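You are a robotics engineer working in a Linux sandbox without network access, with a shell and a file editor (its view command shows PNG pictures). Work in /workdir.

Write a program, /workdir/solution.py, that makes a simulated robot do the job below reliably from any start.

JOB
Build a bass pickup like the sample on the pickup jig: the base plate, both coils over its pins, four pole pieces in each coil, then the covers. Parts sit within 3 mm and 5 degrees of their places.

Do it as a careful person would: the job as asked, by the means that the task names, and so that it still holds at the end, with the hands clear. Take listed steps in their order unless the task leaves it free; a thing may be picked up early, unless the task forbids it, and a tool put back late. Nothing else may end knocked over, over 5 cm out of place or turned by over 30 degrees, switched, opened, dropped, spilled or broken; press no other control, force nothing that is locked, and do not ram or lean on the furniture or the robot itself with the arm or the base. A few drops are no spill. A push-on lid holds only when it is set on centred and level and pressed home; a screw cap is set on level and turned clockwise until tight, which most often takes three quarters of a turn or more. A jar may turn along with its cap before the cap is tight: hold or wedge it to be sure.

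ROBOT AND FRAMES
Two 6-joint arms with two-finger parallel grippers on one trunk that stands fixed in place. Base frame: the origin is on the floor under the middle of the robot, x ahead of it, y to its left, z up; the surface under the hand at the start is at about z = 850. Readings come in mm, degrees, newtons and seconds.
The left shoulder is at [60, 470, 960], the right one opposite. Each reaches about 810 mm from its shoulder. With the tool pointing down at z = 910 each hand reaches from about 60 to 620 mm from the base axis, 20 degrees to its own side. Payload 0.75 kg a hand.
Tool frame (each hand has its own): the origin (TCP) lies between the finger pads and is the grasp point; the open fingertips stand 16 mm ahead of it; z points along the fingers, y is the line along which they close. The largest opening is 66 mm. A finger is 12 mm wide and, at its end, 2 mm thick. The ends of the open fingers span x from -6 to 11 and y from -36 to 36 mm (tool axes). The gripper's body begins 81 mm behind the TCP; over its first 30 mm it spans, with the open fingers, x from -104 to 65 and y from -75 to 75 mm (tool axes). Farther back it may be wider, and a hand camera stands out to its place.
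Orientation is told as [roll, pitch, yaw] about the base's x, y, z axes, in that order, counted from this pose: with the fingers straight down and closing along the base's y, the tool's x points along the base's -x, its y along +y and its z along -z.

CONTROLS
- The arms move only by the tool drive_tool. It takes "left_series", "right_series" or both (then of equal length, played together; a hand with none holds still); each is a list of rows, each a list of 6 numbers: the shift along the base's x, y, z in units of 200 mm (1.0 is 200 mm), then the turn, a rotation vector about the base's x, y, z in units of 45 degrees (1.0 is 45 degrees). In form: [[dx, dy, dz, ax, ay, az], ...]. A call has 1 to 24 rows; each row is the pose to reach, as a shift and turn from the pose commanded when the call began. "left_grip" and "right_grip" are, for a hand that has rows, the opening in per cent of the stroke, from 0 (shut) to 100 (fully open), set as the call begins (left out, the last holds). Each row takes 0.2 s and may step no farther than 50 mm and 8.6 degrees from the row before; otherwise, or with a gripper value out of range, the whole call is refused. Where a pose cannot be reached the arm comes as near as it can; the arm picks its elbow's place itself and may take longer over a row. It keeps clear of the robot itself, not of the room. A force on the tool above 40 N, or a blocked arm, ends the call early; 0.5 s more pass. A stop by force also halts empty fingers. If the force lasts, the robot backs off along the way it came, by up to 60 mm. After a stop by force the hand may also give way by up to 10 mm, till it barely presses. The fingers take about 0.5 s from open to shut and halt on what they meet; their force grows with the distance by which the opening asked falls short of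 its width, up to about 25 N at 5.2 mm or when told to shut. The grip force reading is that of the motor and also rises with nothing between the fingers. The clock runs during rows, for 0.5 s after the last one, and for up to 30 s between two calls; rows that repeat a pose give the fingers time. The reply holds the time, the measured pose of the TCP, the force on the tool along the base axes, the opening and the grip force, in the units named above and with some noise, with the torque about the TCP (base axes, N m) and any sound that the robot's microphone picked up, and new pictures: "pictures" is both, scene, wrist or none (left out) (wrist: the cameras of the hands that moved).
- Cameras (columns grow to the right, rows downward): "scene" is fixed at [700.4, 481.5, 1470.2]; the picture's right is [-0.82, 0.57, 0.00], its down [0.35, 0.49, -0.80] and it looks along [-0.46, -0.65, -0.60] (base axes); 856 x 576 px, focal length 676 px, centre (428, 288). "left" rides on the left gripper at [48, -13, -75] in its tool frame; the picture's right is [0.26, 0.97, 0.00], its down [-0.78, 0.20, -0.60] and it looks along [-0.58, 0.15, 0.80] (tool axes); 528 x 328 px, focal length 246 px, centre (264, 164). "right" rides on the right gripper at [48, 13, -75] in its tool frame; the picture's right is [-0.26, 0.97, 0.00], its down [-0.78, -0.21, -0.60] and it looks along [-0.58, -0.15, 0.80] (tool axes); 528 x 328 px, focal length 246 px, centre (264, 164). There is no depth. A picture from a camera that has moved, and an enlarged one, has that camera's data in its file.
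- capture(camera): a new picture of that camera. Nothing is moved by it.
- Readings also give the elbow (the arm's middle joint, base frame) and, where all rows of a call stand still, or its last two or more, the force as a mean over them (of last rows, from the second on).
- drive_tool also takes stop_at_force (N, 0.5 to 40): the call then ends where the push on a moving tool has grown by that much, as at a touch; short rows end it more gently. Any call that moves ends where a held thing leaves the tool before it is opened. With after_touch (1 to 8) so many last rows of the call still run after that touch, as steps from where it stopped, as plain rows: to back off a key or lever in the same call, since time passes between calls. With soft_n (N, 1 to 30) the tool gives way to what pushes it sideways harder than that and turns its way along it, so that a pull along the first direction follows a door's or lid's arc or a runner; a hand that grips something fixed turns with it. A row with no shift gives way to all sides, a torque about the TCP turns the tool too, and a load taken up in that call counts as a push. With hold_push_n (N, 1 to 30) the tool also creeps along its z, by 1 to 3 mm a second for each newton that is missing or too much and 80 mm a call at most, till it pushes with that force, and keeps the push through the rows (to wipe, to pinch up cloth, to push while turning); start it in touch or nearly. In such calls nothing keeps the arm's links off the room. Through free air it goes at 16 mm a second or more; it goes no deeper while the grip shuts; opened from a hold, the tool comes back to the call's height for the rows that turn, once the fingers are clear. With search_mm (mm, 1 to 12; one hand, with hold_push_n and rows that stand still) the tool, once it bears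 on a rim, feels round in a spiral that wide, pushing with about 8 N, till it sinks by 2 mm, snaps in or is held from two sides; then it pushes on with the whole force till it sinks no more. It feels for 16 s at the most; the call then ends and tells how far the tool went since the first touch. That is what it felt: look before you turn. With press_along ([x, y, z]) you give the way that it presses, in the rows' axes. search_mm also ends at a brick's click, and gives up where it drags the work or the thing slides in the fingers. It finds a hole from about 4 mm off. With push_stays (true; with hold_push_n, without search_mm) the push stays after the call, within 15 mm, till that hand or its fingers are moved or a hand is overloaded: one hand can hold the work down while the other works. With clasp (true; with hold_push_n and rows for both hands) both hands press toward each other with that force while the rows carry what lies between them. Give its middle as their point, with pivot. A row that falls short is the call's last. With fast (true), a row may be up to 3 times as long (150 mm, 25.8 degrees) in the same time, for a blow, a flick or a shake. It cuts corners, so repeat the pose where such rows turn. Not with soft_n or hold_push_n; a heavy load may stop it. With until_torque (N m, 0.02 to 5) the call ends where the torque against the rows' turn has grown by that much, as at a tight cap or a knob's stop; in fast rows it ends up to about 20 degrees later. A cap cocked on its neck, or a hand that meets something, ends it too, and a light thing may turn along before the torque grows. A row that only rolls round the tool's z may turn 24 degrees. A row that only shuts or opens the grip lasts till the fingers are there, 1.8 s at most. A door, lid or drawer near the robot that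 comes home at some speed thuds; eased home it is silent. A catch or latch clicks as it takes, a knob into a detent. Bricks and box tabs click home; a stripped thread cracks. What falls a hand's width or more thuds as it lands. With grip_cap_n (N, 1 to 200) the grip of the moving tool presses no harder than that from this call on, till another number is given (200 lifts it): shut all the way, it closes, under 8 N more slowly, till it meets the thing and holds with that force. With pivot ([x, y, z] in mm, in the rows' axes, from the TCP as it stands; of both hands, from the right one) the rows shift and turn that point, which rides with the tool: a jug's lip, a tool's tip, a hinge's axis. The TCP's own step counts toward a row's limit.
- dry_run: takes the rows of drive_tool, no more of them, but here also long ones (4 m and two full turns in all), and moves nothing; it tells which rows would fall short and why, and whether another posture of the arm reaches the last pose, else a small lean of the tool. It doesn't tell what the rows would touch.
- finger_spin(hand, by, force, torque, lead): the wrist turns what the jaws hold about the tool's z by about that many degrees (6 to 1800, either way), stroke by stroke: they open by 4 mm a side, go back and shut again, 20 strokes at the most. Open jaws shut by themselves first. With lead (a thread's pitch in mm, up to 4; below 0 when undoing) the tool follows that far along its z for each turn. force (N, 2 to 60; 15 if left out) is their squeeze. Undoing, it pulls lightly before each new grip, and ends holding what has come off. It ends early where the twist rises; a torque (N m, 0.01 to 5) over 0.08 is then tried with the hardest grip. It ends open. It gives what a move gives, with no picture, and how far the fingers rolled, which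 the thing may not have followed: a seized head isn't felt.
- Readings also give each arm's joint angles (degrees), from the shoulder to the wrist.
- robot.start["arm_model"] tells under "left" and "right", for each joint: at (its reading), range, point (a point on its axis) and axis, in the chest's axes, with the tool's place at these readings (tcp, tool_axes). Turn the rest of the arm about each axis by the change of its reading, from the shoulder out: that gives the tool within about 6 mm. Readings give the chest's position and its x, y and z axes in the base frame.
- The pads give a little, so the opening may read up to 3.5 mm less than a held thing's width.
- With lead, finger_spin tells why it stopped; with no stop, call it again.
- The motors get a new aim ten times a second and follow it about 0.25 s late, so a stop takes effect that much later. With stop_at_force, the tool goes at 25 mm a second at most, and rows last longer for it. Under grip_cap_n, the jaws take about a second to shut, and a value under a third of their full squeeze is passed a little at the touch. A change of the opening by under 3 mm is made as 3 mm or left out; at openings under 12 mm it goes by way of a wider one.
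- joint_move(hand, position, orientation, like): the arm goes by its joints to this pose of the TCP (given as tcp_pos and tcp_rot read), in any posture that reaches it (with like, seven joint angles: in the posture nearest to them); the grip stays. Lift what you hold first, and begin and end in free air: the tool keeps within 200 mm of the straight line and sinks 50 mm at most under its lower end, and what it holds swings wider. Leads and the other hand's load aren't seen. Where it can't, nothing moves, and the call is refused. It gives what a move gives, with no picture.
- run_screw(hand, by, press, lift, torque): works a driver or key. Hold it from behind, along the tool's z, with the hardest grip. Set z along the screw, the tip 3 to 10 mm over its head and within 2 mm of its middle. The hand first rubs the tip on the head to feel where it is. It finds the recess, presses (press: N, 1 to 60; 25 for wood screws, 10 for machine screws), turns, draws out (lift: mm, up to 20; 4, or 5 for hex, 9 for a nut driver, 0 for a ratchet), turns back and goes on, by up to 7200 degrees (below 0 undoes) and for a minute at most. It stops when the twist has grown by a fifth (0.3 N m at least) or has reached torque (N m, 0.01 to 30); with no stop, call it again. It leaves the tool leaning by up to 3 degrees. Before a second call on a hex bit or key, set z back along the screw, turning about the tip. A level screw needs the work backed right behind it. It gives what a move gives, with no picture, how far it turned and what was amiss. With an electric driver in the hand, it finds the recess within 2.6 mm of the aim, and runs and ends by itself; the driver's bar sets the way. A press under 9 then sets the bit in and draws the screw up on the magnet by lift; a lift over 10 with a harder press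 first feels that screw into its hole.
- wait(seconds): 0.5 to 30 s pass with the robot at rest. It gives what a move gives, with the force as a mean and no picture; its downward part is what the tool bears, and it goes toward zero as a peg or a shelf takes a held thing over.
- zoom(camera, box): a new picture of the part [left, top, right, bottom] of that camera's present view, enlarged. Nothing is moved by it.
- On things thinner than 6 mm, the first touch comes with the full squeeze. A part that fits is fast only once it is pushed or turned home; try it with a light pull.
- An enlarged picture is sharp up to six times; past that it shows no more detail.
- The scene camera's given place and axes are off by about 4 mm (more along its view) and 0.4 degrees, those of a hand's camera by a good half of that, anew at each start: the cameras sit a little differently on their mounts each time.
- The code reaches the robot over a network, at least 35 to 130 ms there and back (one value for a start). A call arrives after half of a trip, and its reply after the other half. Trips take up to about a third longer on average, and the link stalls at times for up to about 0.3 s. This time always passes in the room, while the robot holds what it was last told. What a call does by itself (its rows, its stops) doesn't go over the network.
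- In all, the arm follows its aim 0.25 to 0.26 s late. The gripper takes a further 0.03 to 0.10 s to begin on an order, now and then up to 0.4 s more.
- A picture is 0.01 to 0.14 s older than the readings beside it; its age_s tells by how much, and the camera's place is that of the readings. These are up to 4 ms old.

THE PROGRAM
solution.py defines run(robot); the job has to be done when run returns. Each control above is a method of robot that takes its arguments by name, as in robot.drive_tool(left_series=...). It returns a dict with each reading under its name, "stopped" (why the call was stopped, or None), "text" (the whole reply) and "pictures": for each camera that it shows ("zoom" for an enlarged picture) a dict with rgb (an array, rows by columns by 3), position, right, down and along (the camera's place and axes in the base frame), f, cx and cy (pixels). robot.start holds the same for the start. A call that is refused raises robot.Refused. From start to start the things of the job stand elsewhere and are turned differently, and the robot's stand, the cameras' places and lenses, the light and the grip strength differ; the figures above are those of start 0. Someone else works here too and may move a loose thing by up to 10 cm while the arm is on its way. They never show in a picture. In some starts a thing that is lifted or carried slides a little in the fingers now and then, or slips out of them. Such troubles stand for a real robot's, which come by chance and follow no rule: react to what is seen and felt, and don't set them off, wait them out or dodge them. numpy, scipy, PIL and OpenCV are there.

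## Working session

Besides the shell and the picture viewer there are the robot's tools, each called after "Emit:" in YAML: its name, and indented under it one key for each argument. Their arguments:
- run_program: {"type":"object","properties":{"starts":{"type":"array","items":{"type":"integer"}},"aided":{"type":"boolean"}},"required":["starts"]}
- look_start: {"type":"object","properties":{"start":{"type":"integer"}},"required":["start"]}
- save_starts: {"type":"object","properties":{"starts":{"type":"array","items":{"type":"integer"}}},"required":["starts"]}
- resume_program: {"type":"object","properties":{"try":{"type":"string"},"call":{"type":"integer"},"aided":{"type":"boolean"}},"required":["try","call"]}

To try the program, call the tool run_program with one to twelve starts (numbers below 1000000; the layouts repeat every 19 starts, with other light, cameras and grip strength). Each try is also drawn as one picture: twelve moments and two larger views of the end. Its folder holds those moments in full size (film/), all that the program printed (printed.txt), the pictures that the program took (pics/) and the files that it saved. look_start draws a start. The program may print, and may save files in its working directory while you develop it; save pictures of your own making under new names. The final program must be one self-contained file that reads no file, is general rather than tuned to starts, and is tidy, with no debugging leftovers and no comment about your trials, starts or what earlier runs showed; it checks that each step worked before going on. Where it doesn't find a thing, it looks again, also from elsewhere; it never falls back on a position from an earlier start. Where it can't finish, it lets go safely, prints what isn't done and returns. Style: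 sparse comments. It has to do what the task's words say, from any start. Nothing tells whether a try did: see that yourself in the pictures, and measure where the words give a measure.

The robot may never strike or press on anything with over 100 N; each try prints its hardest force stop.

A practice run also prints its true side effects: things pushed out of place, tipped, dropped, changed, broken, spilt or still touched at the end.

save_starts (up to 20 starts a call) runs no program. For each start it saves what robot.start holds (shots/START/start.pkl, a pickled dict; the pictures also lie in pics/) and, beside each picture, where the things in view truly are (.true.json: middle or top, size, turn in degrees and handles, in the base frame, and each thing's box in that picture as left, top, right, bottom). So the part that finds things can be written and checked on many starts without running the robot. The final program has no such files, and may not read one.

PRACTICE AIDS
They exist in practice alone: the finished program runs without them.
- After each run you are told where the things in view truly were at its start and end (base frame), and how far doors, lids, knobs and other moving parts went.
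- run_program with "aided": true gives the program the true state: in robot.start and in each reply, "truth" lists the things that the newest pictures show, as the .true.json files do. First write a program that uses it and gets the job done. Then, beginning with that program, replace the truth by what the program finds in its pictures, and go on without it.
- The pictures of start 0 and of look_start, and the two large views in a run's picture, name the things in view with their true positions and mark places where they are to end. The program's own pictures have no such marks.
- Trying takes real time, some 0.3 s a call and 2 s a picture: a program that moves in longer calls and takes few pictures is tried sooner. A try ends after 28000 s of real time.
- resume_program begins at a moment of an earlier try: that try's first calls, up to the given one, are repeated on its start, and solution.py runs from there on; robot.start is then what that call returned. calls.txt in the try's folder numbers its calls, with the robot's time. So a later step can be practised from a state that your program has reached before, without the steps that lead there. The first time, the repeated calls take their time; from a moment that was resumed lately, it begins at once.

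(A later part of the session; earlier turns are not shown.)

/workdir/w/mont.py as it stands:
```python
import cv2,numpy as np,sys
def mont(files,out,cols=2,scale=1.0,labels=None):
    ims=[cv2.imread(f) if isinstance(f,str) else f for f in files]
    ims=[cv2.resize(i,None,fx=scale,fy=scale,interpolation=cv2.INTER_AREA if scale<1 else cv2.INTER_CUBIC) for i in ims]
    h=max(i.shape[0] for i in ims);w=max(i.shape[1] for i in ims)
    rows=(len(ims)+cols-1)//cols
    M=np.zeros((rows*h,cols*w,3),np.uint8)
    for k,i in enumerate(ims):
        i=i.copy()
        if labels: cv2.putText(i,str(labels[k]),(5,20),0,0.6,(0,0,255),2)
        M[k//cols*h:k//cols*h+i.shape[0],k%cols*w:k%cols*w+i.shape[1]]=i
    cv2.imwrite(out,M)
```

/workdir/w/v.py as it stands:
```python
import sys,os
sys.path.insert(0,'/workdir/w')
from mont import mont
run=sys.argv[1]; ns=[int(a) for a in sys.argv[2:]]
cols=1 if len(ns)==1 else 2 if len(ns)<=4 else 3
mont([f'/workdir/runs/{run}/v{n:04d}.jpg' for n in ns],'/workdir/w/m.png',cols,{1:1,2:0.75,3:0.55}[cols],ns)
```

View /workdir/w/m.png

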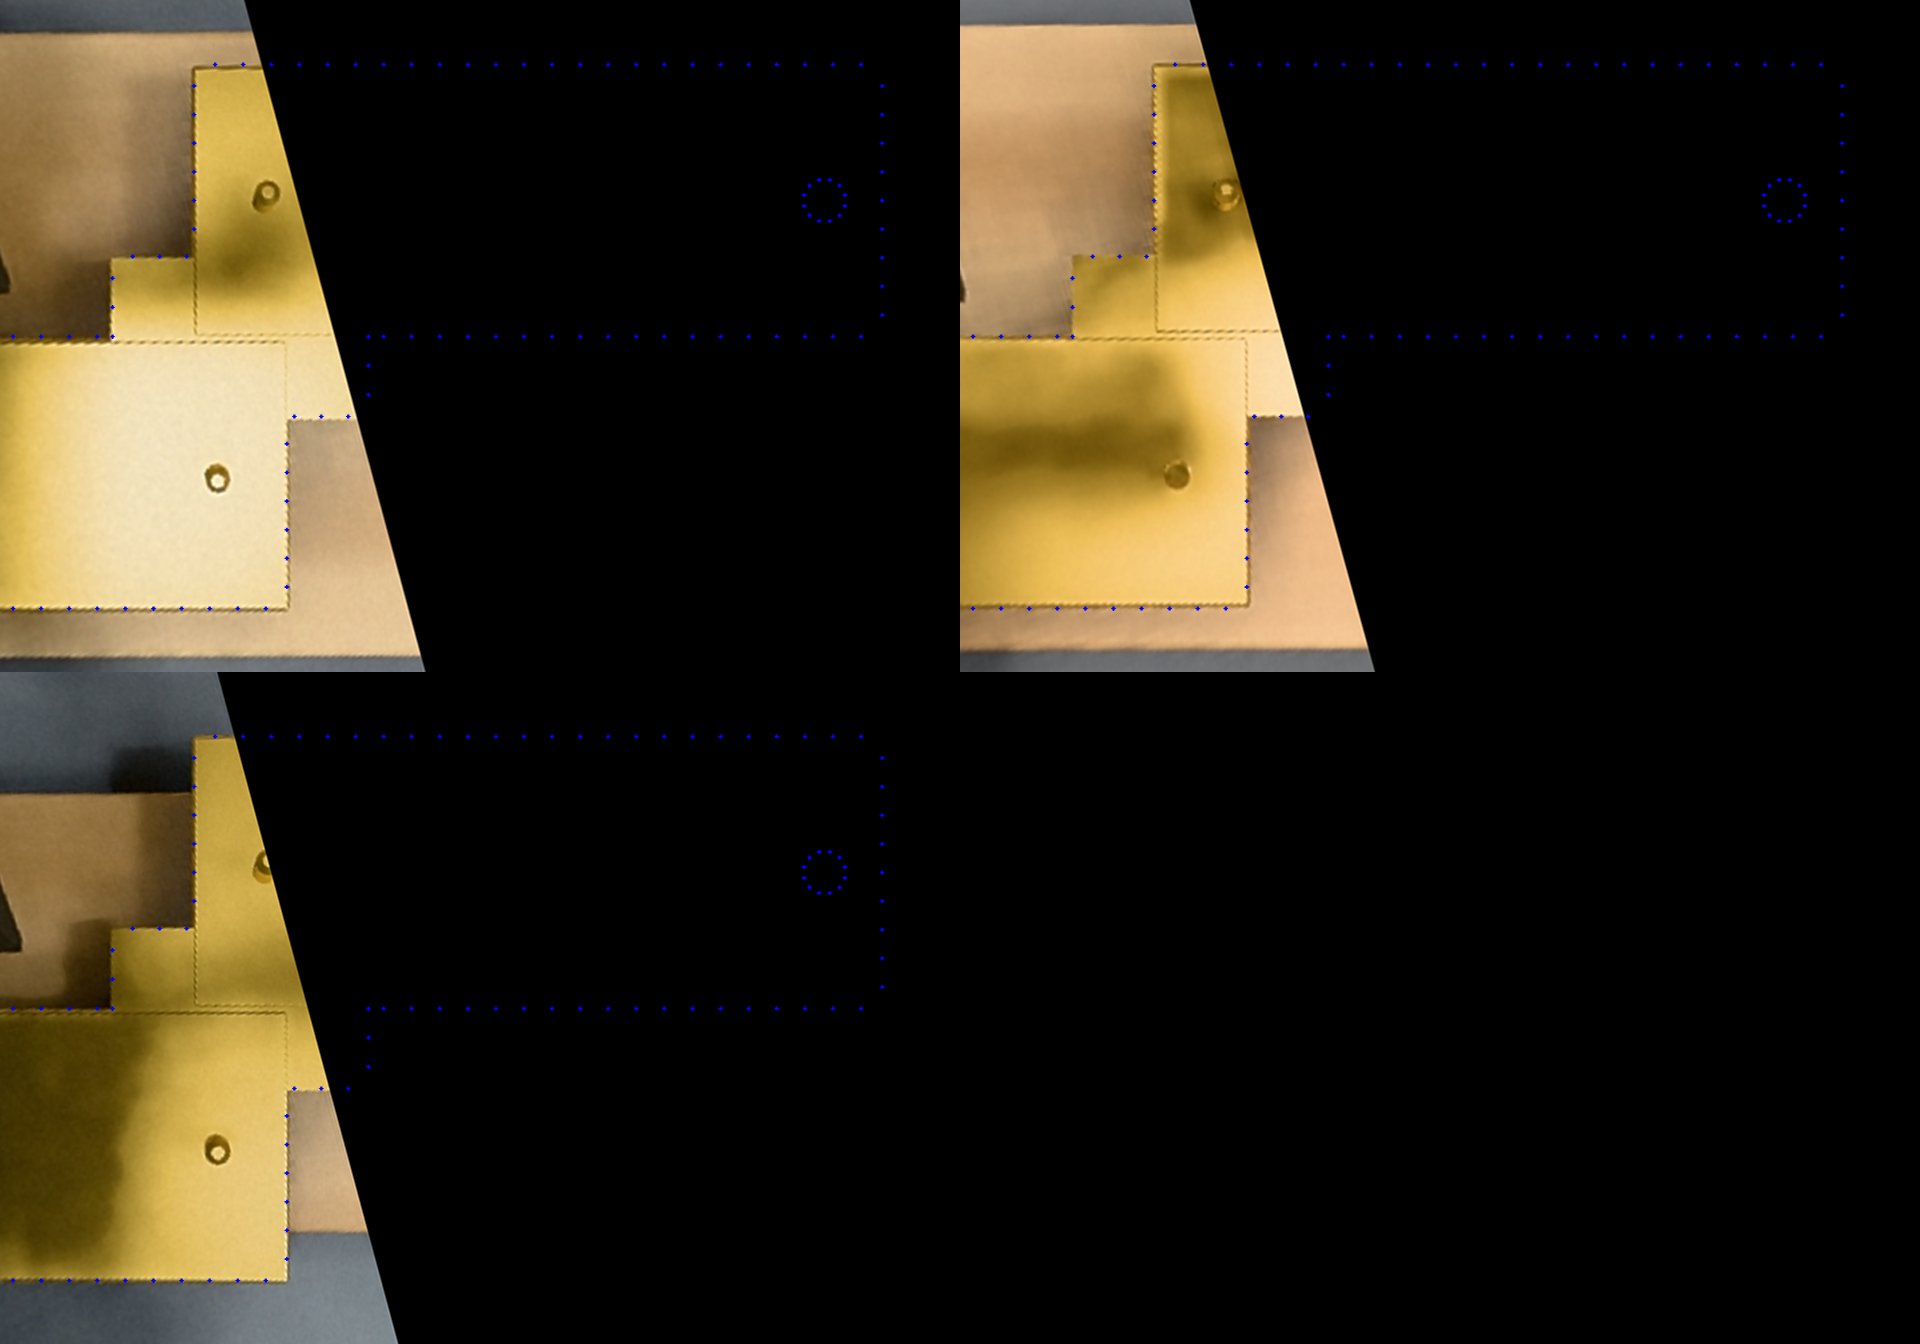

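```bash
cd /workdir; awk -F'[][ ]' '$2>=48 && $2<=90' runs/013_start24/trace.txt | grep -v known | cut -c1-170; awk -F'[][ ]' '$2>=235 && $2<=275' runs/013_start24/trace.txt | grep -v '      move' | cut -c1-170;  python3 w/v.py 013_start24 68 70 74
```

```text
[48 79s]    match holder q 0.64 n 84 chi 1 [0.3 0.  0.1] [0.1 0.  0. ]
[48 79s]   detect pole *(455,-48,17 t0)0.56 (456,-51,18 t27)0.53 (456,-45,18 t26)0.50 (458,-48,18 t26)0.49 hints 0
[48 79s] ROUTE plate [312.5  10.  862.4] yaw 90.0 tilt 0.1 cost 0.3 right goal [ 336.1 -201.2  870. ] yaw 90.2 tilt 0.0
[49 85s]       move r [295.5 -18.  918. ] miss [ 0.1  0.2 -1. ] off 0.2 F [4.6, 9.1, -0.1] w 66.0
[50 86s]       move r [295.5 -18.  901.4] miss [0.1 0.5 1.2] off 0.5 F [0.6, 1.7, 2.6] w 66.0
[51 86s]     grip r 46.0 -> 46.0
[53 88s]    match plate q 0.60 n 82 chi 1 [-0.3 -0.5  0.1] [-0.   0.1 -0.2]
[54 89s]       move r [295.7 -17.9 874.5] miss [-0.7  0.5  0.8] off 0.8 F [-0.2, 1.6, 1.9] w 46.0
[56 90s]    match plate q 0.61 n 83 chi 3 [-0.3  0.1 -0. ] [-0.1  0.1 -0.1]
[57 91s]       move r [295.7 -18.  867.5] miss [ 0.1 -0.1  0.8] off 0.2 F [0.4, 1.3, 2.1] w 46.0
[58 92s]       move r [295.7 -18.  859.4] miss [0.2 0.3 0.2] off 0.3 F [1.1, 0.4, 3.1] w 46.0
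[59 93s]     grip r 0 -> 33.2
[60 94s]       move r [296.3 -18.1 859.1] miss [ 0.2 -0.6  0.1] off 0.8 F [0.9, 0.4, -3.1] w 33.2
[61 95s]       move r [296.3 -18.1 870.5] miss [-0.2 -0.9 -2.5] off 1.0 F [-0.3, 0.4, -5.8] w 33.2
[62 96s]       move r [296.3 -18.1 884.5] miss [-0.2 -0.8 -3.2] off 0.8 F [1.0, 0.8, -5.4] w 33.2
[62 96s] picked [ 28.1 -17.   -3.9] yaw -179.9 tilt 0.1
[63 97s]       move r [296.1 -18.8 918.1] miss [-0.3 -0.3 -2. ] off 0.5 F [-0.5, 0.0, -4.5] w 33.2
[64 100s]       move r [ 353.2 -172.9  918. ] miss [-0.2 -0.1 -1.8] off 0.6 F [5.3, 4.9, -1.3] w 33.2
[65 101s]       move r [ 353.2 -172.9  890.5] miss [-0.4 -0.5 -0.8] off 0.9 F [0.7, 0.1, 0.5] w 33.2
[67 102s]    in hand q 0.57 0.57 0.58 n 74 change [-0.2  0.   0. ] [ 0.   0.2 -0.3] wide [-0.2  0.5 -0.2]
[68 104s]       move r [ 353.2 -173.2  919.6] miss [ 0.2 -0.4 -1. ] off 0.4 F [0.0, 0.3, -4.0] w 33.2
[70 106s]    in hand q 0.58 0.58 0.59 n 74 change [-0.2  0.   0. ] [ 0.   0.2 -0.3] wide [-0.2  0.4 -0.3]
[70 106s] MISHAP the place for the plate is not to be seen
[71 110s]       move r [296.3 -17.8 918.1] miss [-0.2 -1.4 -0.6] off 1.5 F [-3.7, -6.5, -3.6] w 33.2
[72 111s]       move r [296.3 -17.8 875. ] miss [-0.7 -0.5 -0.6] off 1.1 F [0.4, 0.6, 1.0] w 33.2
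[74 112s]    in hand q 0.59 0.59 0.60 n 78 change [-0.2 -0.1 -0.2] [-0.   0.1 -0.1] wide [-0.1  0.2 -0.1]
[74 112s]    match jig q 0.48 n 96 chi 2 [-0.3 -0.1  1. ] [-0.1  0.2  0. ]
[75 114s]       move r [296.3 -17.9 862.8] miss [-0.7 -0.6 -0.7] off 1.0 F [1.2, 0.2, 0.4] w 33.2
[76 115s]       move r [296.3 -17.9 862.8] miss [-0.3 -1.4 -2.5] off 1.5 F [3.1, 5.7, -2.2] w 33.2
[77 116s]       move r [296.3 -17.9 857.6] miss [ 0.5 -0.1  0.5] off 0.9 F [1.3, 1.2, 4.5] w 33.2
[78 116s]       move r [296.7 -18.  857.9] miss [-0.1 -0.1  0.4] off 0.2 F [-1.5, -3.6, -0.8] w 33.2
[79 118s]     grip r 41.0 -> 41.2
[80 119s]       move r [297.1 -17.2 859. ] miss [0.5 0.  0.2] off 0.5 F [-0.3, 0.3, -3.0] w 41.2
[81 120s]       move r [297.1 -17.2 870.4] miss [-0.1  1.   1.2] off 1.0 F [0.7, 1.6, -2.6] w 41.2
[82 121s]       move r [297.1 -17.2 882.4] miss [0.1 1.1 1.2] off 1.1 F [1.3, 0.7, -3.8] w 41.2
[84 122s]    match plate q 0.60 n 83 chi 2 [-1.2  1.1 -0.5] [ 0.   0.  -0.2]
[84 122s] SET DOWN plate [ 1.42 -0.03]
[85 123s]     grip r 47.2 -> 47.2
[86 124s]       move r [297.2 -16.3 886. ] miss [0.5 0.5 0.9] off 0.7 F [0.3, -0.3, -2.4] w 47.2
[87 125s]       move r [297.2 -16.3 897.4] miss [-0.5  1.1  1.7] off 1.2 F [0.0, 0.3, -3.4] w 47.2
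[88 126s]       move r [297.2 -16.3 915.4] miss [-0.   0.6  0.4] off 0.6 F [0.4, 0.6, -3.6] w 47.2
[88 126s] ROUTE plate [314.   10.8 862.9] yaw -90.4 tilt 0.1 cost 0.4 right goal [ 336.2 -201.2  870. ] yaw 90.3 tilt 0.0
[89 127s]       move r [296.9 -17.1 902. ] miss [ 0.2 -0.2  1.4] off 0.3 F [-0.3, 0.9, 2.3] w 47.2
[237 285s] ROUTE plate [313.5   9.7 862.9] yaw -90.2 tilt 0.1 cost 0.4 right goal [ 336.1 -201.6  870.2] yaw 90.2 tilt 0.1
[240 287s]    match plate q 0.60 n 82 chi 0 [ 0.2  0.  -0. ] [0. 0. 0.]
[243 290s]    match plate q 0.60 n 83 chi 1 [-0.1 -0.1 -0.2] [ 0.  0. -0.]
[246 293s]     grip r 0 -> 33.2
[249 296s] picked [ 27.6 -17.   -3.2] yaw -179.8 tilt 0.2
[254 302s]    in hand q 0.57 0.57 0.57 n 76 change [-0.2  0.   0.1] [ 0.   0.1 -0.2] wide [ 0.3  0.1 -0.2]
[257 305s]    in hand q 0.56 0.56 0.56 n 76 change [-0.2  0.   0.1] [ 0.   0.  -0.2] wide [ 0.3  0.1 -0.2]
[257 305s]    match jig q 0.65 n 12 chi 1 [-0.  -0.5 -0.1] [-0.1  0.   0. ]
[261 309s]    in hand q 0.52 0.52 0.51 n 76 change [-0.2  0.   0. ] [ 0.   0.  -0.3] wide [ 0.4  0.1 -0.2]
[261 309s]    match jig q 0.67 n 25 chi 1 [ 0.  -0.1  0.2] [0.  0.1 0.1]
[266 315s]     grip r 41.0 -> 41.2
[271 319s]    match jig q 0.59 n 54 chi 1 [ 0.3 -0.1  0.1] [-0. -0.  0.]
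[271 319s]    match plate q 0.55 n 82 chi 1 [-0.4 -0.1 -0.1] [ 0.  -0.  -0.3]
[271 319s] PLACED plate [ 0.65 -0.04]
[271 319s] ROUTE coil [ 501.2 -371.2  850. ] yaw 162.4 tilt 0.0 cost 0.1 right goal [ 353.2 -171.6  873.2] yaw 90.0 tilt 0.1
[275 324s]     grip r 36.0 -> 36.4[ WARN:0@0.013] global loadsave.cpp:275 findDecoder imread_('/workdir/runs/013_start24/v0068.jpg'): can't open/read file: check file path/integrity
Traceback (most recent call last):
  File "/workdir/w/v.py", line 6, in <module>
    mont([f'/workdir/runs/{run}/v{n:04d}.jpg' for n in ns],'/workdir/w/m.png',cols,{1:1,2:0.75,3:0.55}[cols],ns)
    ~~~~^^^^^^^^^^^^^^^^^^^^^^^^^^^^^^^^^^^^^^^^^^^^^^^^^^^^^^^^^^^^^^^^^^^^^^^^^^^^^^^^^^^^^^^^^^^^^^^^^^^^^^^^
  File "/workdir/w/mont.py", line 4, in mont
    ims=[cv2.resize(i,None,fx=scale,fy=scale,interpolation=cv2.INTER_AREA if scale<1 else cv2.INTER_CUBIC) for i in ims]
         ~~~~~~~~~~^^^^^^^^^^^^^^^^^^^^^^^^^^^^^^^^^^^^^^^^^^^^^^^^^^^^^^^^^^^^^^^^^^^^^^^^^^^^^^^^^^^^^^^
cv2.error: OpenCV(4.12.0) /io/opencv/modules/imgproc/src/resize.cpp:4208: error: (-215:Assertion failed) !ssize.empty() in function 'resize'
```

```bash
cd /workdir; python3 w/v.py 013_start24 67 70 74 261
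```

```text
(no output)
```

View /workdir/w/m.png

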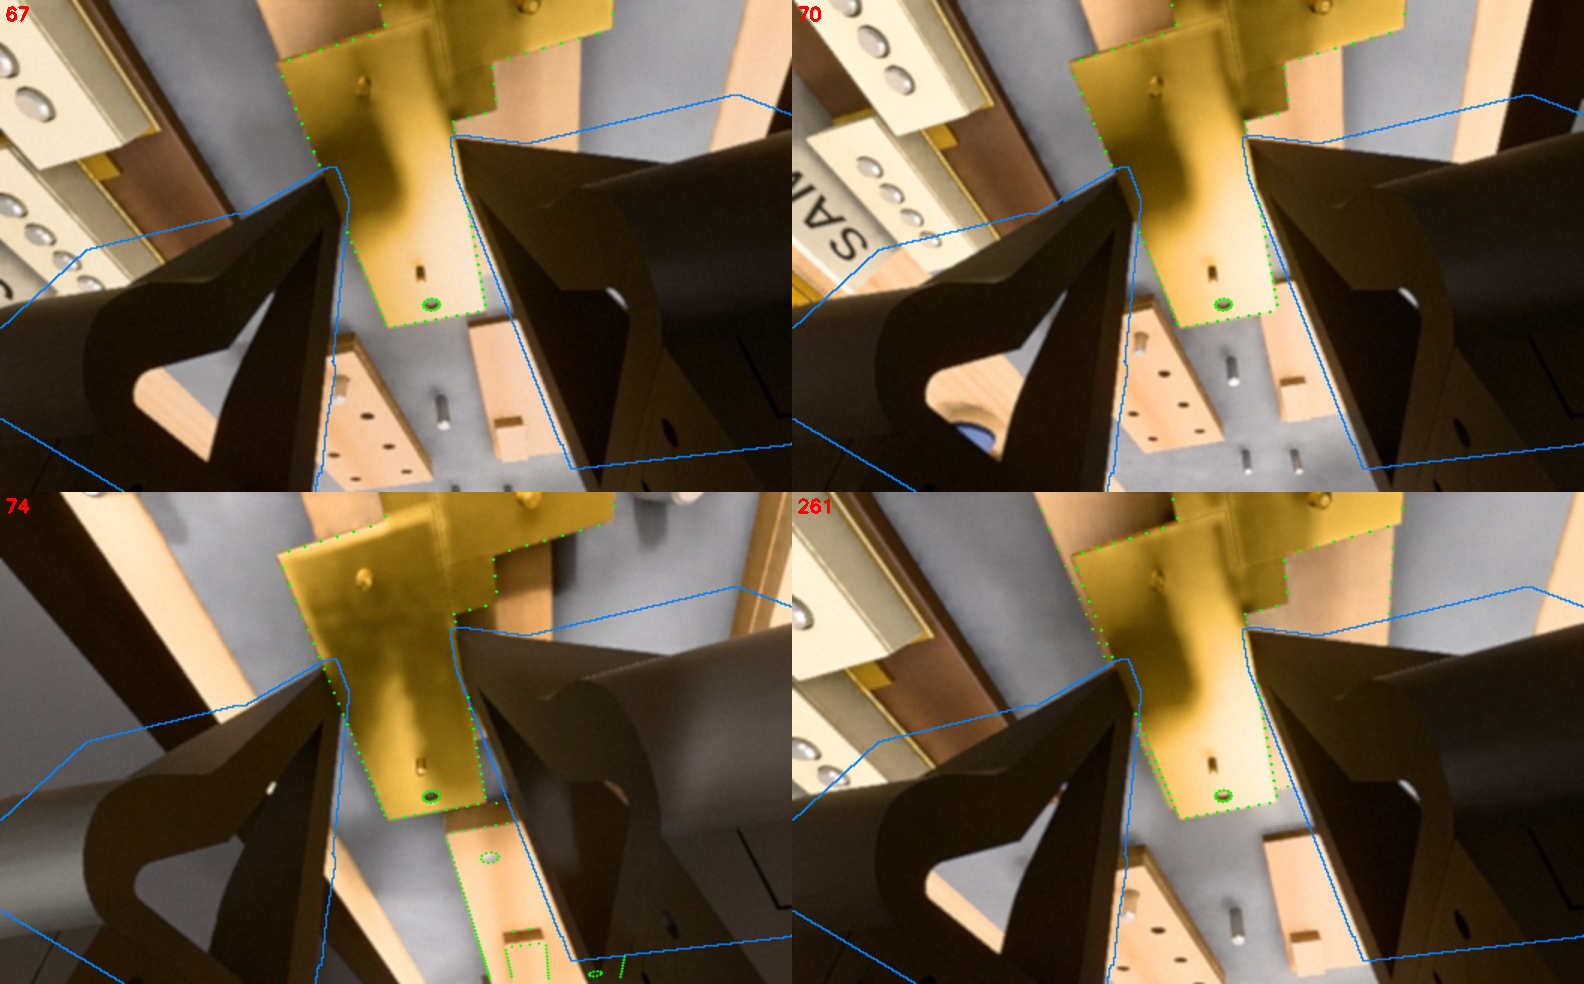

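```bash
cd /workdir; grep -H -E 'not where it was|STOPPED|not in the fingers' runs/*/trace.txt | sed 's/runs\///; s/\/trace.txt//' | cut -c1-150 | head -50; awk -F'[][ ]' '$2>=612 && $2<=668' runs/013_start20/trace.txt | cut -c1-200
```

```text
009_start9:[102 104s] MISHAP the plate is not in the fingers
011_start4:[298 446s] MISHAP the coil is not where it was
012_start4:[759 943s] MISHAP the pole is not where it was
012_start8:[722 831s] MISHAP the cover is not where it was
013_start20:[193 184s] MISHAP the coil is not where it was
013_start20:[623 528s] STOPPED joint_move stopped (right hand): the held thing left the tool; the commanded pose is now the measured one
013_start20:[625 530s] MISHAP the coil is not in the fingers
013_start26:[114 139s] MISHAP the coil is not where it was
[612 520s]       move r [ 517.3 -307.5  873. ] miss [-0.4  0.5  0.7] off 0.6 F [0.5, 0.5, 1.7] w 36.6
[614 521s]    match coil q 0.70 n 146 chi 1 [0.1 0.2 0. ] [-0.   0.1  0. ]
[615 522s]       move r [ 517.3 -307.5  866. ] miss [ 0.1  0.1 -0.2] off 0.1 F [0.8, -0.8, 1.0] w 36.6
[616 522s]       move r [ 517.3 -307.5  855. ] miss [-0.4 -0.8  0.2] off 0.9 F [0.4, 0.5, 1.1] w 36.6
[617 523s]       move r [ 517.3 -307.5  855. ] miss [0.7 0.8 0.2] off 1.0 F [-6.0, -0.6, 0.1] w 36.6
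[618 524s]       move r [ 517.3 -307.5  855. ] miss [ 0.7  0.1 -0. ] off 0.8 F [7.4, 2.4, -3.0] w 36.6
[619 525s]     grip r 0 -> 23.6
[620 526s]       move r [ 516.2 -308.4  855.3] miss [-0.5 -0.3  0.4] off 0.6 F [0.2, -0.1, -1.9] w 23.6
[621 526s]       move r [ 516.2 -308.4  866.7] miss [ 0.1 -0.1 -0.2] off 0.2 F [2.2, 0.3, -4.9] w 23.6
[622 527s]       move r [ 516.2 -308.4  880.7] miss [0.3 0.1 0.7] off 0.4 F [1.8, -0.1, -3.2] w 24.1
[622 527s] picked [-0.9  0.   4.8] yaw 179.9 tilt 0.2
[623 528s] STOPPED joint_move stopped (right hand): the held thing left the tool; the commanded pose is now the measured one
[623 528s]       move r [ 516.5 -308.3  922.8] miss [  0.4   0.1 -40.9] off 0.5 F [3.8, 1.3, 1.4] w 0.0
[624 529s]       move r [ 421.  -177.4  923.9] miss [-2.7  1.9 -0. ] off 3.5 F [5.0, 4.1, -1.8] w 0.0
[625 530s]       move r [ 421.  -177.4  897.8] miss [-0.3 -0.7  0.2] off 0.7 F [-0.8, 0.9, 1.4] w 0.0
[625 530s] MISHAP the coil is not in the fingers
[625 530s] SEARCH coil [ 420.75 -178.03  898.02]
[625 530s] EXAMINE coil [ 421. -178.  860.] 50 0
[626 531s]       move r [ 420.8 -178.   918.2] miss [0.  0.3 1.5] off 0.3 F [0.5, 0.9, -3.0] w 0.0
[627 532s]       move r [ 398.6 -186.1  969.5] miss [ 0.6 -0.   1.3] off 0.6 F [1.3, 1.7, -4.3] w 0.0
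[628 533s]     grip r 66.0 -> 65.8
[630 534s]    match jig q 0.48 n 189 chi 2 [ 0.1  0.4 -0.5] [0.2 0.  0. ]
[630 534s]    match plate q 0.46 n 158 chi 4 [0.6 0.2 0. ] [0.4 0.  0.2]
[630 534s]   detect coil (425,-225,29 t0)0.18 (452,-192,19 t0)0.15 (458,-126,28 t0)0.15 (451,-212,20 t0)0.13 hints 0
[631 537s]       move r [ 249.8 -469.9 1069.9] miss [-0.6  0.6 -0.3] off 0.8 F [4.2, 0.2, 2.1] w 65.8
[640 537s]   detect coil *(511,-306,7 t0)0.66 (511,-283,7 t0)0.35 (511,-329,7 t0)0.27 (656,-389,7 t0)0.16 (649,-438,7 t0)0.14 (649,-416,7 t0)0.10 hints 0
[640 537s] ROUTE coil [ 511.7 -306.2  850. ] yaw 90.5 tilt 0.0 cost 0.3 right goal [ 421.5 -177.1  871. ] yaw -90.3 tilt 2.3
[641 543s]       move r [ 511.7 -306.2  918. ] miss [-0.4  0.5  0.6] off 0.6 F [-5.7, -2.9, 0.3] w 65.8
[642 543s]       move r [ 511.7 -306.2  900. ] miss [ 0.   0.5 -0.4] off 0.5 F [0.6, -0.1, 1.7] w 65.8
[643 544s]     grip r 36.0 -> 35.8
[645 545s]    match coil q 0.71 n 146 chi 1 [-0.1  0.2  0.3] [-0.   0.1 -0. ]
[646 546s]       move r [ 511.7 -306.2  873. ] miss [-0.4 -0.3 -0.2] off 0.5 F [1.1, -0.7, 2.4] w 35.8
[648 548s]    match coil q 0.69 n 146 chi 3 [-0.4 -0.1 -0. ] [-0.   0.1  0. ]
[649 548s]       move r [ 511.7 -306.3  866. ] miss [-0.6 -0.2 -0.5] off 0.7 F [0.4, 0.2, 1.4] w 35.8
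[650 549s]       move r [ 511.7 -306.3  855. ] miss [-0.6 -0.3 -0.1] off 0.6 F [-0.3, 1.2, 2.3] w 35.8
[651 550s]       move r [ 511.7 -306.3  855. ] miss [-0.3  0.  -0.4] off 0.3 F [2.9, 2.2, -1.3] w 35.8
[652 551s]     grip r 0 -> 23.6
[653 552s]       move r [ 511.7 -306.2  855.4] miss [-0.1 -0.6 -0.4] off 0.7 F [1.8, 0.0, -3.0] w 23.6
[654 552s]       move r [ 511.7 -306.2  866.8] miss [ 0.4 -0.5  0. ] off 0.8 F [1.9, 0.2, -4.0] w 23.6
[655 553s]       move r [ 511.7 -306.2  880.8] miss [0.1 0.5 0.5] off 0.5 F [1.2, 0.6, -3.6] w 23.6
[655 553s] picked [0.1 0.  4.7] yaw 179.9 tilt 0.0
[656 554s]       move r [ 511.8 -305.7  922.8] miss [ 0.  -0.1 -0.1] off 0.2 F [1.4, 0.2, -4.1] w 23.6
[657 555s]       move r [ 421.3 -176.9  923.9] miss [-2.5  2.1 -0.8] off 3.6 F [6.5, 6.0, -0.5] w 23.6
[658 556s]       move r [ 421.3 -176.9  897.7] miss [ 0.1 -0.9 -0.6] off 1.0 F [0.1, -0.2, 1.3] w 23.6
[660 557s]    in hand q 0.55 0.56 0.56 n 146 change [0.1 0.  0.3] [-0.   0.1  0. ] wide [-0.5  0.4  0. ]
[660 557s]    match jig q 0.48 n 94 chi 0 [-0.  -0.1  0. ] [ 0. -0. -0.]
[660 557s]    match plate q 0.59 n 41 chi 1 [-0.1 -0.1 -0. ] [ 0.1 -0.   0.1]
[661 558s]       move r [ 421.2 -176.7  889. ] miss [-0.9  0.3 -0.5] off 1.0 F [0.3, 0.7, 2.6] w 23.6
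[662 559s]       move r [ 421.2 -176.7  885. ] miss [-0.9 -0.1 -0.9] off 0.9 F [0.9, 1.2, 2.0] w 23.6
[663 560s]       move r [ 421.2 -176.7  885. ] miss [ 0.2  0.7 -0.1] off 0.8 F [0.4, 0.6, -4.2] w 23.6
[665 561s]    in hand q 0.54 0.54 0.54 n 146 change [0.1 0.  0.2] [-0.1  0.1  0. ] wide [-0.6  0.3  0. ]
[665 561s]    match jig q 0.46 n 97 chi 1 [-0.  -0.1 -0. ] [-0.  -0.   0.1]
[665 561s]    match plate q 0.54 n 41 chi 0 [ 0.  0. -0.] [ 0.  0. -0.]
[666 562s]       move r [ 421.2 -176.7  884.4] miss [ 0.1 -0.2  0.6] off 0.2 F [5.8, 4.9, -1.4] w 23.6
[667 563s]       move r [ 421.2 -176.7  878.9] miss [-0.4  0.2  0.8] off 0.4 F [0.1, -0.7, 5.0] w 23.6
[668 564s]       move r [ 421.2 -176.7  875.5] miss [-0.3 -0.1  3.2] off 0.4 F [-3.9, -2.2, 8.9] w 23.6
```

```bash
cd /workdir; awk -F'[][ ]' '$2>=208 && $2<=262' runs/013_start30/trace.txt | cut -c1-170; echo; awk -F'[][ ]' '$2>=68 && $2<=106' runs/013_start30/trace.txt | cut -c1-170
```

```text
[209 212s]    match pole q 0.59 n 64 chi 1 [ 0.8 -0.3 -0.4] [-0.2 -0.1  0. ]
[209 212s] SET DOWN pole [ 0.66 -0.03]
[209 212s] ROUTE pole [453.3  98.7 859.9] yaw -87.1 tilt 16.1 cost 5.4 right spot [ 348. -196.  850.] yaw 89.7 tilt 0.0
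[210 214s]       move r [ 302.  -219.   920.6] miss [-0.2  0.7 -0.2] off 0.8 F [0.3, 1.0, -4.2] w 14.6
[211 216s]       move r [452.1  95.6 921.5] miss [-1.8  0.1  0.6] off 1.8 F [-5.1, -8.2, -0.9] w 14.6
[212 217s]       move r [452.1  95.6 915.6] miss [-0.3  0.  -0.2] off 0.3 F [-0.5, 0.3, 1.5] w 14.6
[213 218s]     grip r 20.0 -> 19.4
[215 219s]    match pole q 0.48 n 52 chi 5 [ 1.1  1.  -0.3] [ 4. -1.  0.]
[216 220s]       move r [452.5  95.4 888.7] miss [-1.6 -0.4 -2.6] off 1.6 F [0.4, 1.6, 2.3] w 19.4
[218 221s]    match pole q 0.19 n 52 chi 4 [0.2 0.1 0.9] [ 0.2 -0.3  0. ]
[218 221s]    match pole+ q 0.39 n 52 chi 20 [ 1.2 -0.5  0.2] [ 0.7 -0.7 -0. ]
[219 222s]       move r [451.8  94.4 881.5] miss [-0.4 -1.2 -1. ] off 1.3 F [1.3, 1.9, 1.9] w 19.4
[220 223s]       move r [451.8  94.4 881.5] miss [ 0.1 -1.4 -2.6] off 1.4 F [-4.4, -6.8, 0.3] w 19.4
[221 224s]       move r [451.8  94.4 871.3] miss [ 0.1 -0.7 -0.2] off 0.7 F [0.3, 1.0, 2.3] w 19.4
[222 225s]       move r [451.8  94.4 871.3] miss [-0.1 -0.8 -1.1] off 0.8 F [-2.9, -6.8, 0.4] w 19.4
[223 226s]       move r [451.8  94.4 871.3] miss [0.3 0.7 1.6] off 0.7 F [-0.1, -2.0, -1.8] w 19.4
[224 227s]     grip r 0 -> 6.5
[225 227s]       move r [452.6  96.1 874.9] miss [-0.3 -0.4  0.3] off 0.6 F [0.8, 0.1, -2.6] w 6.5
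[226 228s]       move r [452.6  96.1 886.3] miss [-0.7  0.1 -1.2] off 0.7 F [0.8, 1.0, -3.7] w 6.5
[227 229s]       move r [452.6  96.1 900.3] miss [ 0.1  0.  -0.1] off 0.1 F [0.7, 1.4, -2.8] w 6.5
[227 229s] picked [ 2.7  0.  14.3] yaw 179.9 tilt 24.4
[228 230s]       move r [452.8  96.1 933.8] miss [-1.   0.2 -0.2] off 1.1 F [0.7, 1.3, -3.6] w 6.5
[229 232s]       move r [ 349.9 -194.1  932.3] miss [1.1 0.5 0.2] off 1.2 F [3.8, 3.7, -1.1] w 6.5
[230 233s]       move r [ 349.9 -194.1  880.3] miss [ 1.3 -1.   0.4] off 1.7 F [1.3, 0.1, 1.9] w 6.5
[232 234s]    in hand q 0.26 0.30 0.54 n 42 change [-2.2 -0.1  1.6] [ -1.3 -15.7   0. ] wide [ -1.3 -15.7   0. ]
[232 234s]    match cover q 0.70 n 40 chi 1 [ 0.2 -0.   0.2] [-0.2 -0.   0. ]
[233 236s]       move r [ 348.4 -195.7  869.9] miss [0.5 0.1 0.6] off 0.5 F [3.5, 2.6, -2.0] w 6.5
[234 237s]       move r [ 348.4 -195.7  864.7] miss [ 5.8 13.1 15.2] off 15.7 F [-2.2, -2.3, 11.2] w 6.5
[235 238s]       move r [ 348.4 -195.7  864.7] miss [ 5.1 13.7 14.9] off 16.0 F [-2.7, -0.2, 9.9] w 6.5
[235 238s]     BLOCKED [16.  14.9] 9.9
[236 242s]       move r [ 353.6 -182.   879.4] miss [-1.2  1.1 -0.3] off 1.8 F [-1.6, -0.6, 0.7] w 6.5
[237 243s]     grip r 15.0 -> 15.4
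[238 247s]       move r [ 354.6 -182.4  879.9] miss [ -5.3 -10.9 -10.1] off 12.1 F [1.2, 0.6, -3.1] w 15.4
[239 250s]       move r [ 354.6 -182.4  891.3] miss [ 5.  -7.7 -0.7] off 9.2 F [1.7, -1.3, -2.6] w 15.4
[240 251s]       move r [ 354.6 -182.4  903.3] miss [ 2.4 -1.3  0.6] off 2.7 F [2.3, -0.6, -3.0] w 15.4
[242 252s]    match pole q 0.62 n 55 chi 34 [ 3.5 -0.   2.6] [-0.  -0.1  0.1]
[242 252s]    match pole+ q 0.48 n 55 chi 19 [ 4.9 -0.2  1.5] [ 0.2 -0.1  0.1]
[242 252s] SET DOWN pole [4.87 0.13]
[242 252s] ROUTE pole [ 351.9 -193.   850.1] yaw 44.7 tilt 0.0 cost 0.1 right goal [347.9 -38.5 873.1] yaw 89.9 tilt 0.1
[243 254s]       move r [ 357.5 -183.6  921.7] miss [-0.   0.6  0.2] off 0.6 F [0.2, 0.3, -4.3] w 15.4
[244 255s]       move r [ 365.  -184.   922.1] miss [-0.3  0.8  0.4] off 0.8 F [-3.0, -3.2, -0.2] w 15.4
[245 257s]       move r [ 351.9 -193.   918. ] miss [-0.3  1.9  0.8] off 1.9 F [-3.0, -3.1, 0.0] w 15.4
[246 258s]       move r [ 351.9 -193.   905.1] miss [ 1.1  0.1 -0. ] off 1.1 F [0.3, 0.3, 2.5] w 15.4
[247 258s]     grip r 20.0 -> 20.5
[249 259s]    match pole q 0.02 n 64 chi 1 [-0.6  0.  -0. ] [-0.  0.  0.]
[249 259s]    match pole+ q 0.37 n 64 chi 181 [-4.4  7.2 -0.1] [ 0.  -0.1  0. ]
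[250 261s]       move r [ 343.7 -191.   878.1] miss [ 0.1 -0.1  0.2] off 0.1 F [0.2, 1.1, 2.5] w 20.5
[252 262s]    match pole q 0.53 n 64 chi 1 [ 0.3  0.1 -0.1] [-0.1 -0.   0. ]
[253 263s]       move r [ 343.7 -190.9  871.1] miss [ 0.1  0.1 -0. ] off 0.2 F [0.2, 1.1, 2.5] w 20.5
[254 263s]       move r [ 343.7 -190.9  858.6] miss [0.4 0.2 0. ] off 0.4 F [0.4, 0.5, 2.1] w 20.5
[255 264s]     grip r 0 -> 6.5
[256 265s]       move r [ 343.9 -190.8  858.8] miss [0.7 0.5 0.7] off 0.9 F [-0.4, -0.8, -4.0] w 6.5
[257 266s]       move r [ 343.9 -190.8  870.2] miss [1.3 1.  1.3] off 1.7 F [1.1, 1.3, -3.1] w 6.5
[258 267s]       move r [ 343.9 -190.8  884.2] miss [0.9 0.6 0.2] off 1.1 F [0.3, 0.8, -3.1] w 6.5
[258 267s] picked [0.2 0.  8.1] yaw 179.9 tilt 0.2
[259 268s]       move r [ 344.8 -190.2  926.1] miss [ 0.4  0.7 -0.6] off 0.8 F [0.3, 0.1, -2.9] w 6.5
[260 269s]       move r [347.9 -38.3 926.1] miss [-0.9  0.7  0.3] off 1.2 F [-3.7, -6.6, -1.1] w 6.5
[261 270s]       move r [347.9 -38.3 911.2] miss [0.8 0.3 0.3] off 0.9 F [-0.1, 1.1, 2.3] w 6.5

[68 88s]       move l [315.  142.6 886.1] miss [-0.5 -0.1 -1.6] off 0.5 F [-0.4, -0.6, -4.4] w 33.5
[68 88s] picked [ 30.1 -17.   -2.4] yaw -180.0 tilt 12.0
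[69 89s]       move l [314.5 142.5 919.1] miss [ 0.  -0.7 -0.9] off 0.7 F [-0.2, -1.5, -4.3] w 33.5
[70 91s]       move l [331.   58.3 938.6] miss [-0.9 -0.  -1.3] off 1.0 F [-3.8, 6.3, -2.5] w 33.5
[71 93s]       move l [348.5 -20.5 919.1] miss [ 0.2 -2.3  1.8] off 2.4 F [-1.0, 0.6, 0.0] w 33.5
[72 94s]       move l [348.5 -20.5 892.2] miss [-0.4  1.  -1.5] off 1.3 F [1.0, -1.0, 1.6] w 33.5
[74 95s]    in hand q 0.56 0.56 0.55 n 87 change [-0.3 -0.2  0.1] [ 0.  -0.1  0. ] wide [ 0.5 -0.4  0. ]
[74 95s]    match jig q 0.69 n 20 chi 1 [ 0.4 -0.2  0.3] [ 0. -0. -0.]
[75 97s]       move l [348.7 -20.7 883.3] miss [-0.3  0.3 -0.8] off 0.7 F [1.3, -0.8, 1.0] w 33.5
[76 98s]       move l [348.7 -20.7 879.3] miss [-0.1  0.8 -1.4] off 0.9 F [0.4, -0.6, 0.2] w 33.5
[77 98s]       move l [348.7 -20.7 879.3] miss [-0.6  0.9 -3.2] off 1.4 F [-5.0, 7.8, -1.7] w 33.5
[79 99s]    in hand q 0.55 0.55 0.54 n 86 change [-0.3  0.   0.1] [-0.1 -0.2  0.1] wide [-0.9  0.2  0. ]
[79 99s]    match jig q 0.70 n 19 chi 0 [-0.   0.   0.1] [-0.  0.  0.]
[80 101s]       move l [348.5 -20.7 878.8] miss [ 0.   0.3 -2.3] off 0.4 F [6.1, -8.9, -2.9] w 33.5
[81 102s]       move l [348.5 -20.7 878.8] miss [ 0.1  0.5 -1.3] off 0.6 F [5.1, -8.4, -3.2] w 33.5
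[82 102s]       move l [348.5 -20.7 878.8] miss [ 0.1  0.5 -0.9] off 0.7 F [2.4, -3.3, -4.3] w 33.5
[83 103s]       move l [348.5 -20.7 878.8] miss [ 0.4 -0.1  0.3] off 0.6 F [-0.1, 0.6, -5.3] w 33.5
[84 104s]       move l [348.5 -20.7 873.3] miss [ 0.6 -0.   1. ] off 0.9 F [0.7, -0.1, 3.0] w 33.5
[85 105s]       move l [348.5 -20.7 867.4] miss [ 0.7 -0.2  6.4] off 1.1 F [-0.6, 1.3, 13.4] w 33.5
[86 105s]       move l [348.5 -20.7 867.4] miss [ 0.9 -0.3  6.7] off 1.1 F [-2.7, 6.7, 10.8] w 33.5
[86 105s]     BLOCKED [1.1 6.9] 10.8
[87 106s]       move l [349.4 -20.9 874.7] miss [-0.5  0.6 -0.6] off 0.9 F [-1.1, 2.3, -5.1] w 33.5
[88 107s]       move l [349.4 -20.9 885.3] miss [-1.   0.9 -2.4] off 1.4 F [1.0, -2.4, -4.8] w 33.5
[89 108s]       move l [348.5 -20.7 883.3] miss [-0.2  1.1 -0.8] off 1.2 F [-4.5, 6.9, -2.4] w 33.5
[90 109s]       move l [348.5 -20.7 879.3] miss [-0.2 -0.1 -0.1] off 0.3 F [0.7, -1.1, 1.5] w 33.5
[92 110s]    in hand q 0.54 0.54 0.55 n 87 change [-0.4 -0.  -0.3] [-0.1 -0.1 -0. ] wide [-1.2  0.4 -0. ]
[92 110s]    match jig q 0.69 n 20 chi 0 [-0.  -0.1  0.1] [-0.  0.  0.]
[93 111s]       move l [348.6 -20.7 878.4] miss [-0.3  0.2 -1.4] off 0.5 F [6.4, -8.2, -2.0] w 33.5
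[94 112s]       move l [348.6 -20.7 878.4] miss [ 0.  -0.2  1.8] off 0.2 F [0.4, 0.5, -4.4] w 33.5
[95 113s]       move l [348.6 -20.7 878.4] miss [ 0.  -0.1 -0.5] off 0.5 F [5.7, -10.0, -1.4] w 33.5
[96 113s]       move l [348.6 -20.7 878.4] miss [-0.7  0.8 -0.3] off 1.3 F [-4.9, 6.6, -2.0] w 33.5
[97 114s]       move l [348.6 -20.7 872.9] miss [ 0.2 -0.1  0.8] off 0.3 F [1.0, 0.2, 5.4] w 33.5
[98 115s]       move l [348.6 -20.7 867. ] miss [0.5 0.5 0.4] off 0.9 F [-0.2, -0.2, 1.8] w 33.5
[99 116s]       move l [349.1 -20.3 867.2] miss [-0.  -0.1  0.2] off 0.2 F [-0.4, 1.5, -0.7] w 33.5
[100 117s]     grip l 41.0 -> 41.3
[101 118s]       move l [349.2 -20.5 868.1] miss [-0.2  0.3 -0. ] off 0.4 F [0.1, -0.2, -3.7] w 41.3
[102 118s]       move l [349.2 -20.5 879.5] miss [-0.7  0.1  0.7] off 0.7 F [-0.2, -0.2, -3.4] w 41.3
[103 119s]       move l [349.2 -20.5 891.5] miss [-0.8  0.3  1. ] off 0.9 F [0.2, -1.2, -3.7] w 41.3
[105 120s]    match jig q 0.61 n 61 chi 1 [0.3 0.2 0.1] [-0.  0.  0.]
[105 120s]    match plate q 0.54 n 97 chi 2 [-0.1 -0.9 -0.2] [0.  0.1 0.3]
[105 120s]    match plate+ q 0.57 n 100 chi 69 [ 0.1  0.  -1.6] [-1.2 -0.6 -0.3]
[105 120s] PLACED plate [ 1.38 -0.09]
[105 120s] ROUTE coil [ 249.5 -123.4  850. ] yaw 38.1 tilt 0.0 cost 1.1 right goal [348.5 -20.5 873. ] yaw 90.2 tilt 0.0
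[106 122s]       move l [347.8 -20.5 919.1] miss [-0.2  0.1  0.1] off 0.3 F [0.2, -1.0, -2.8] w 41.3
```

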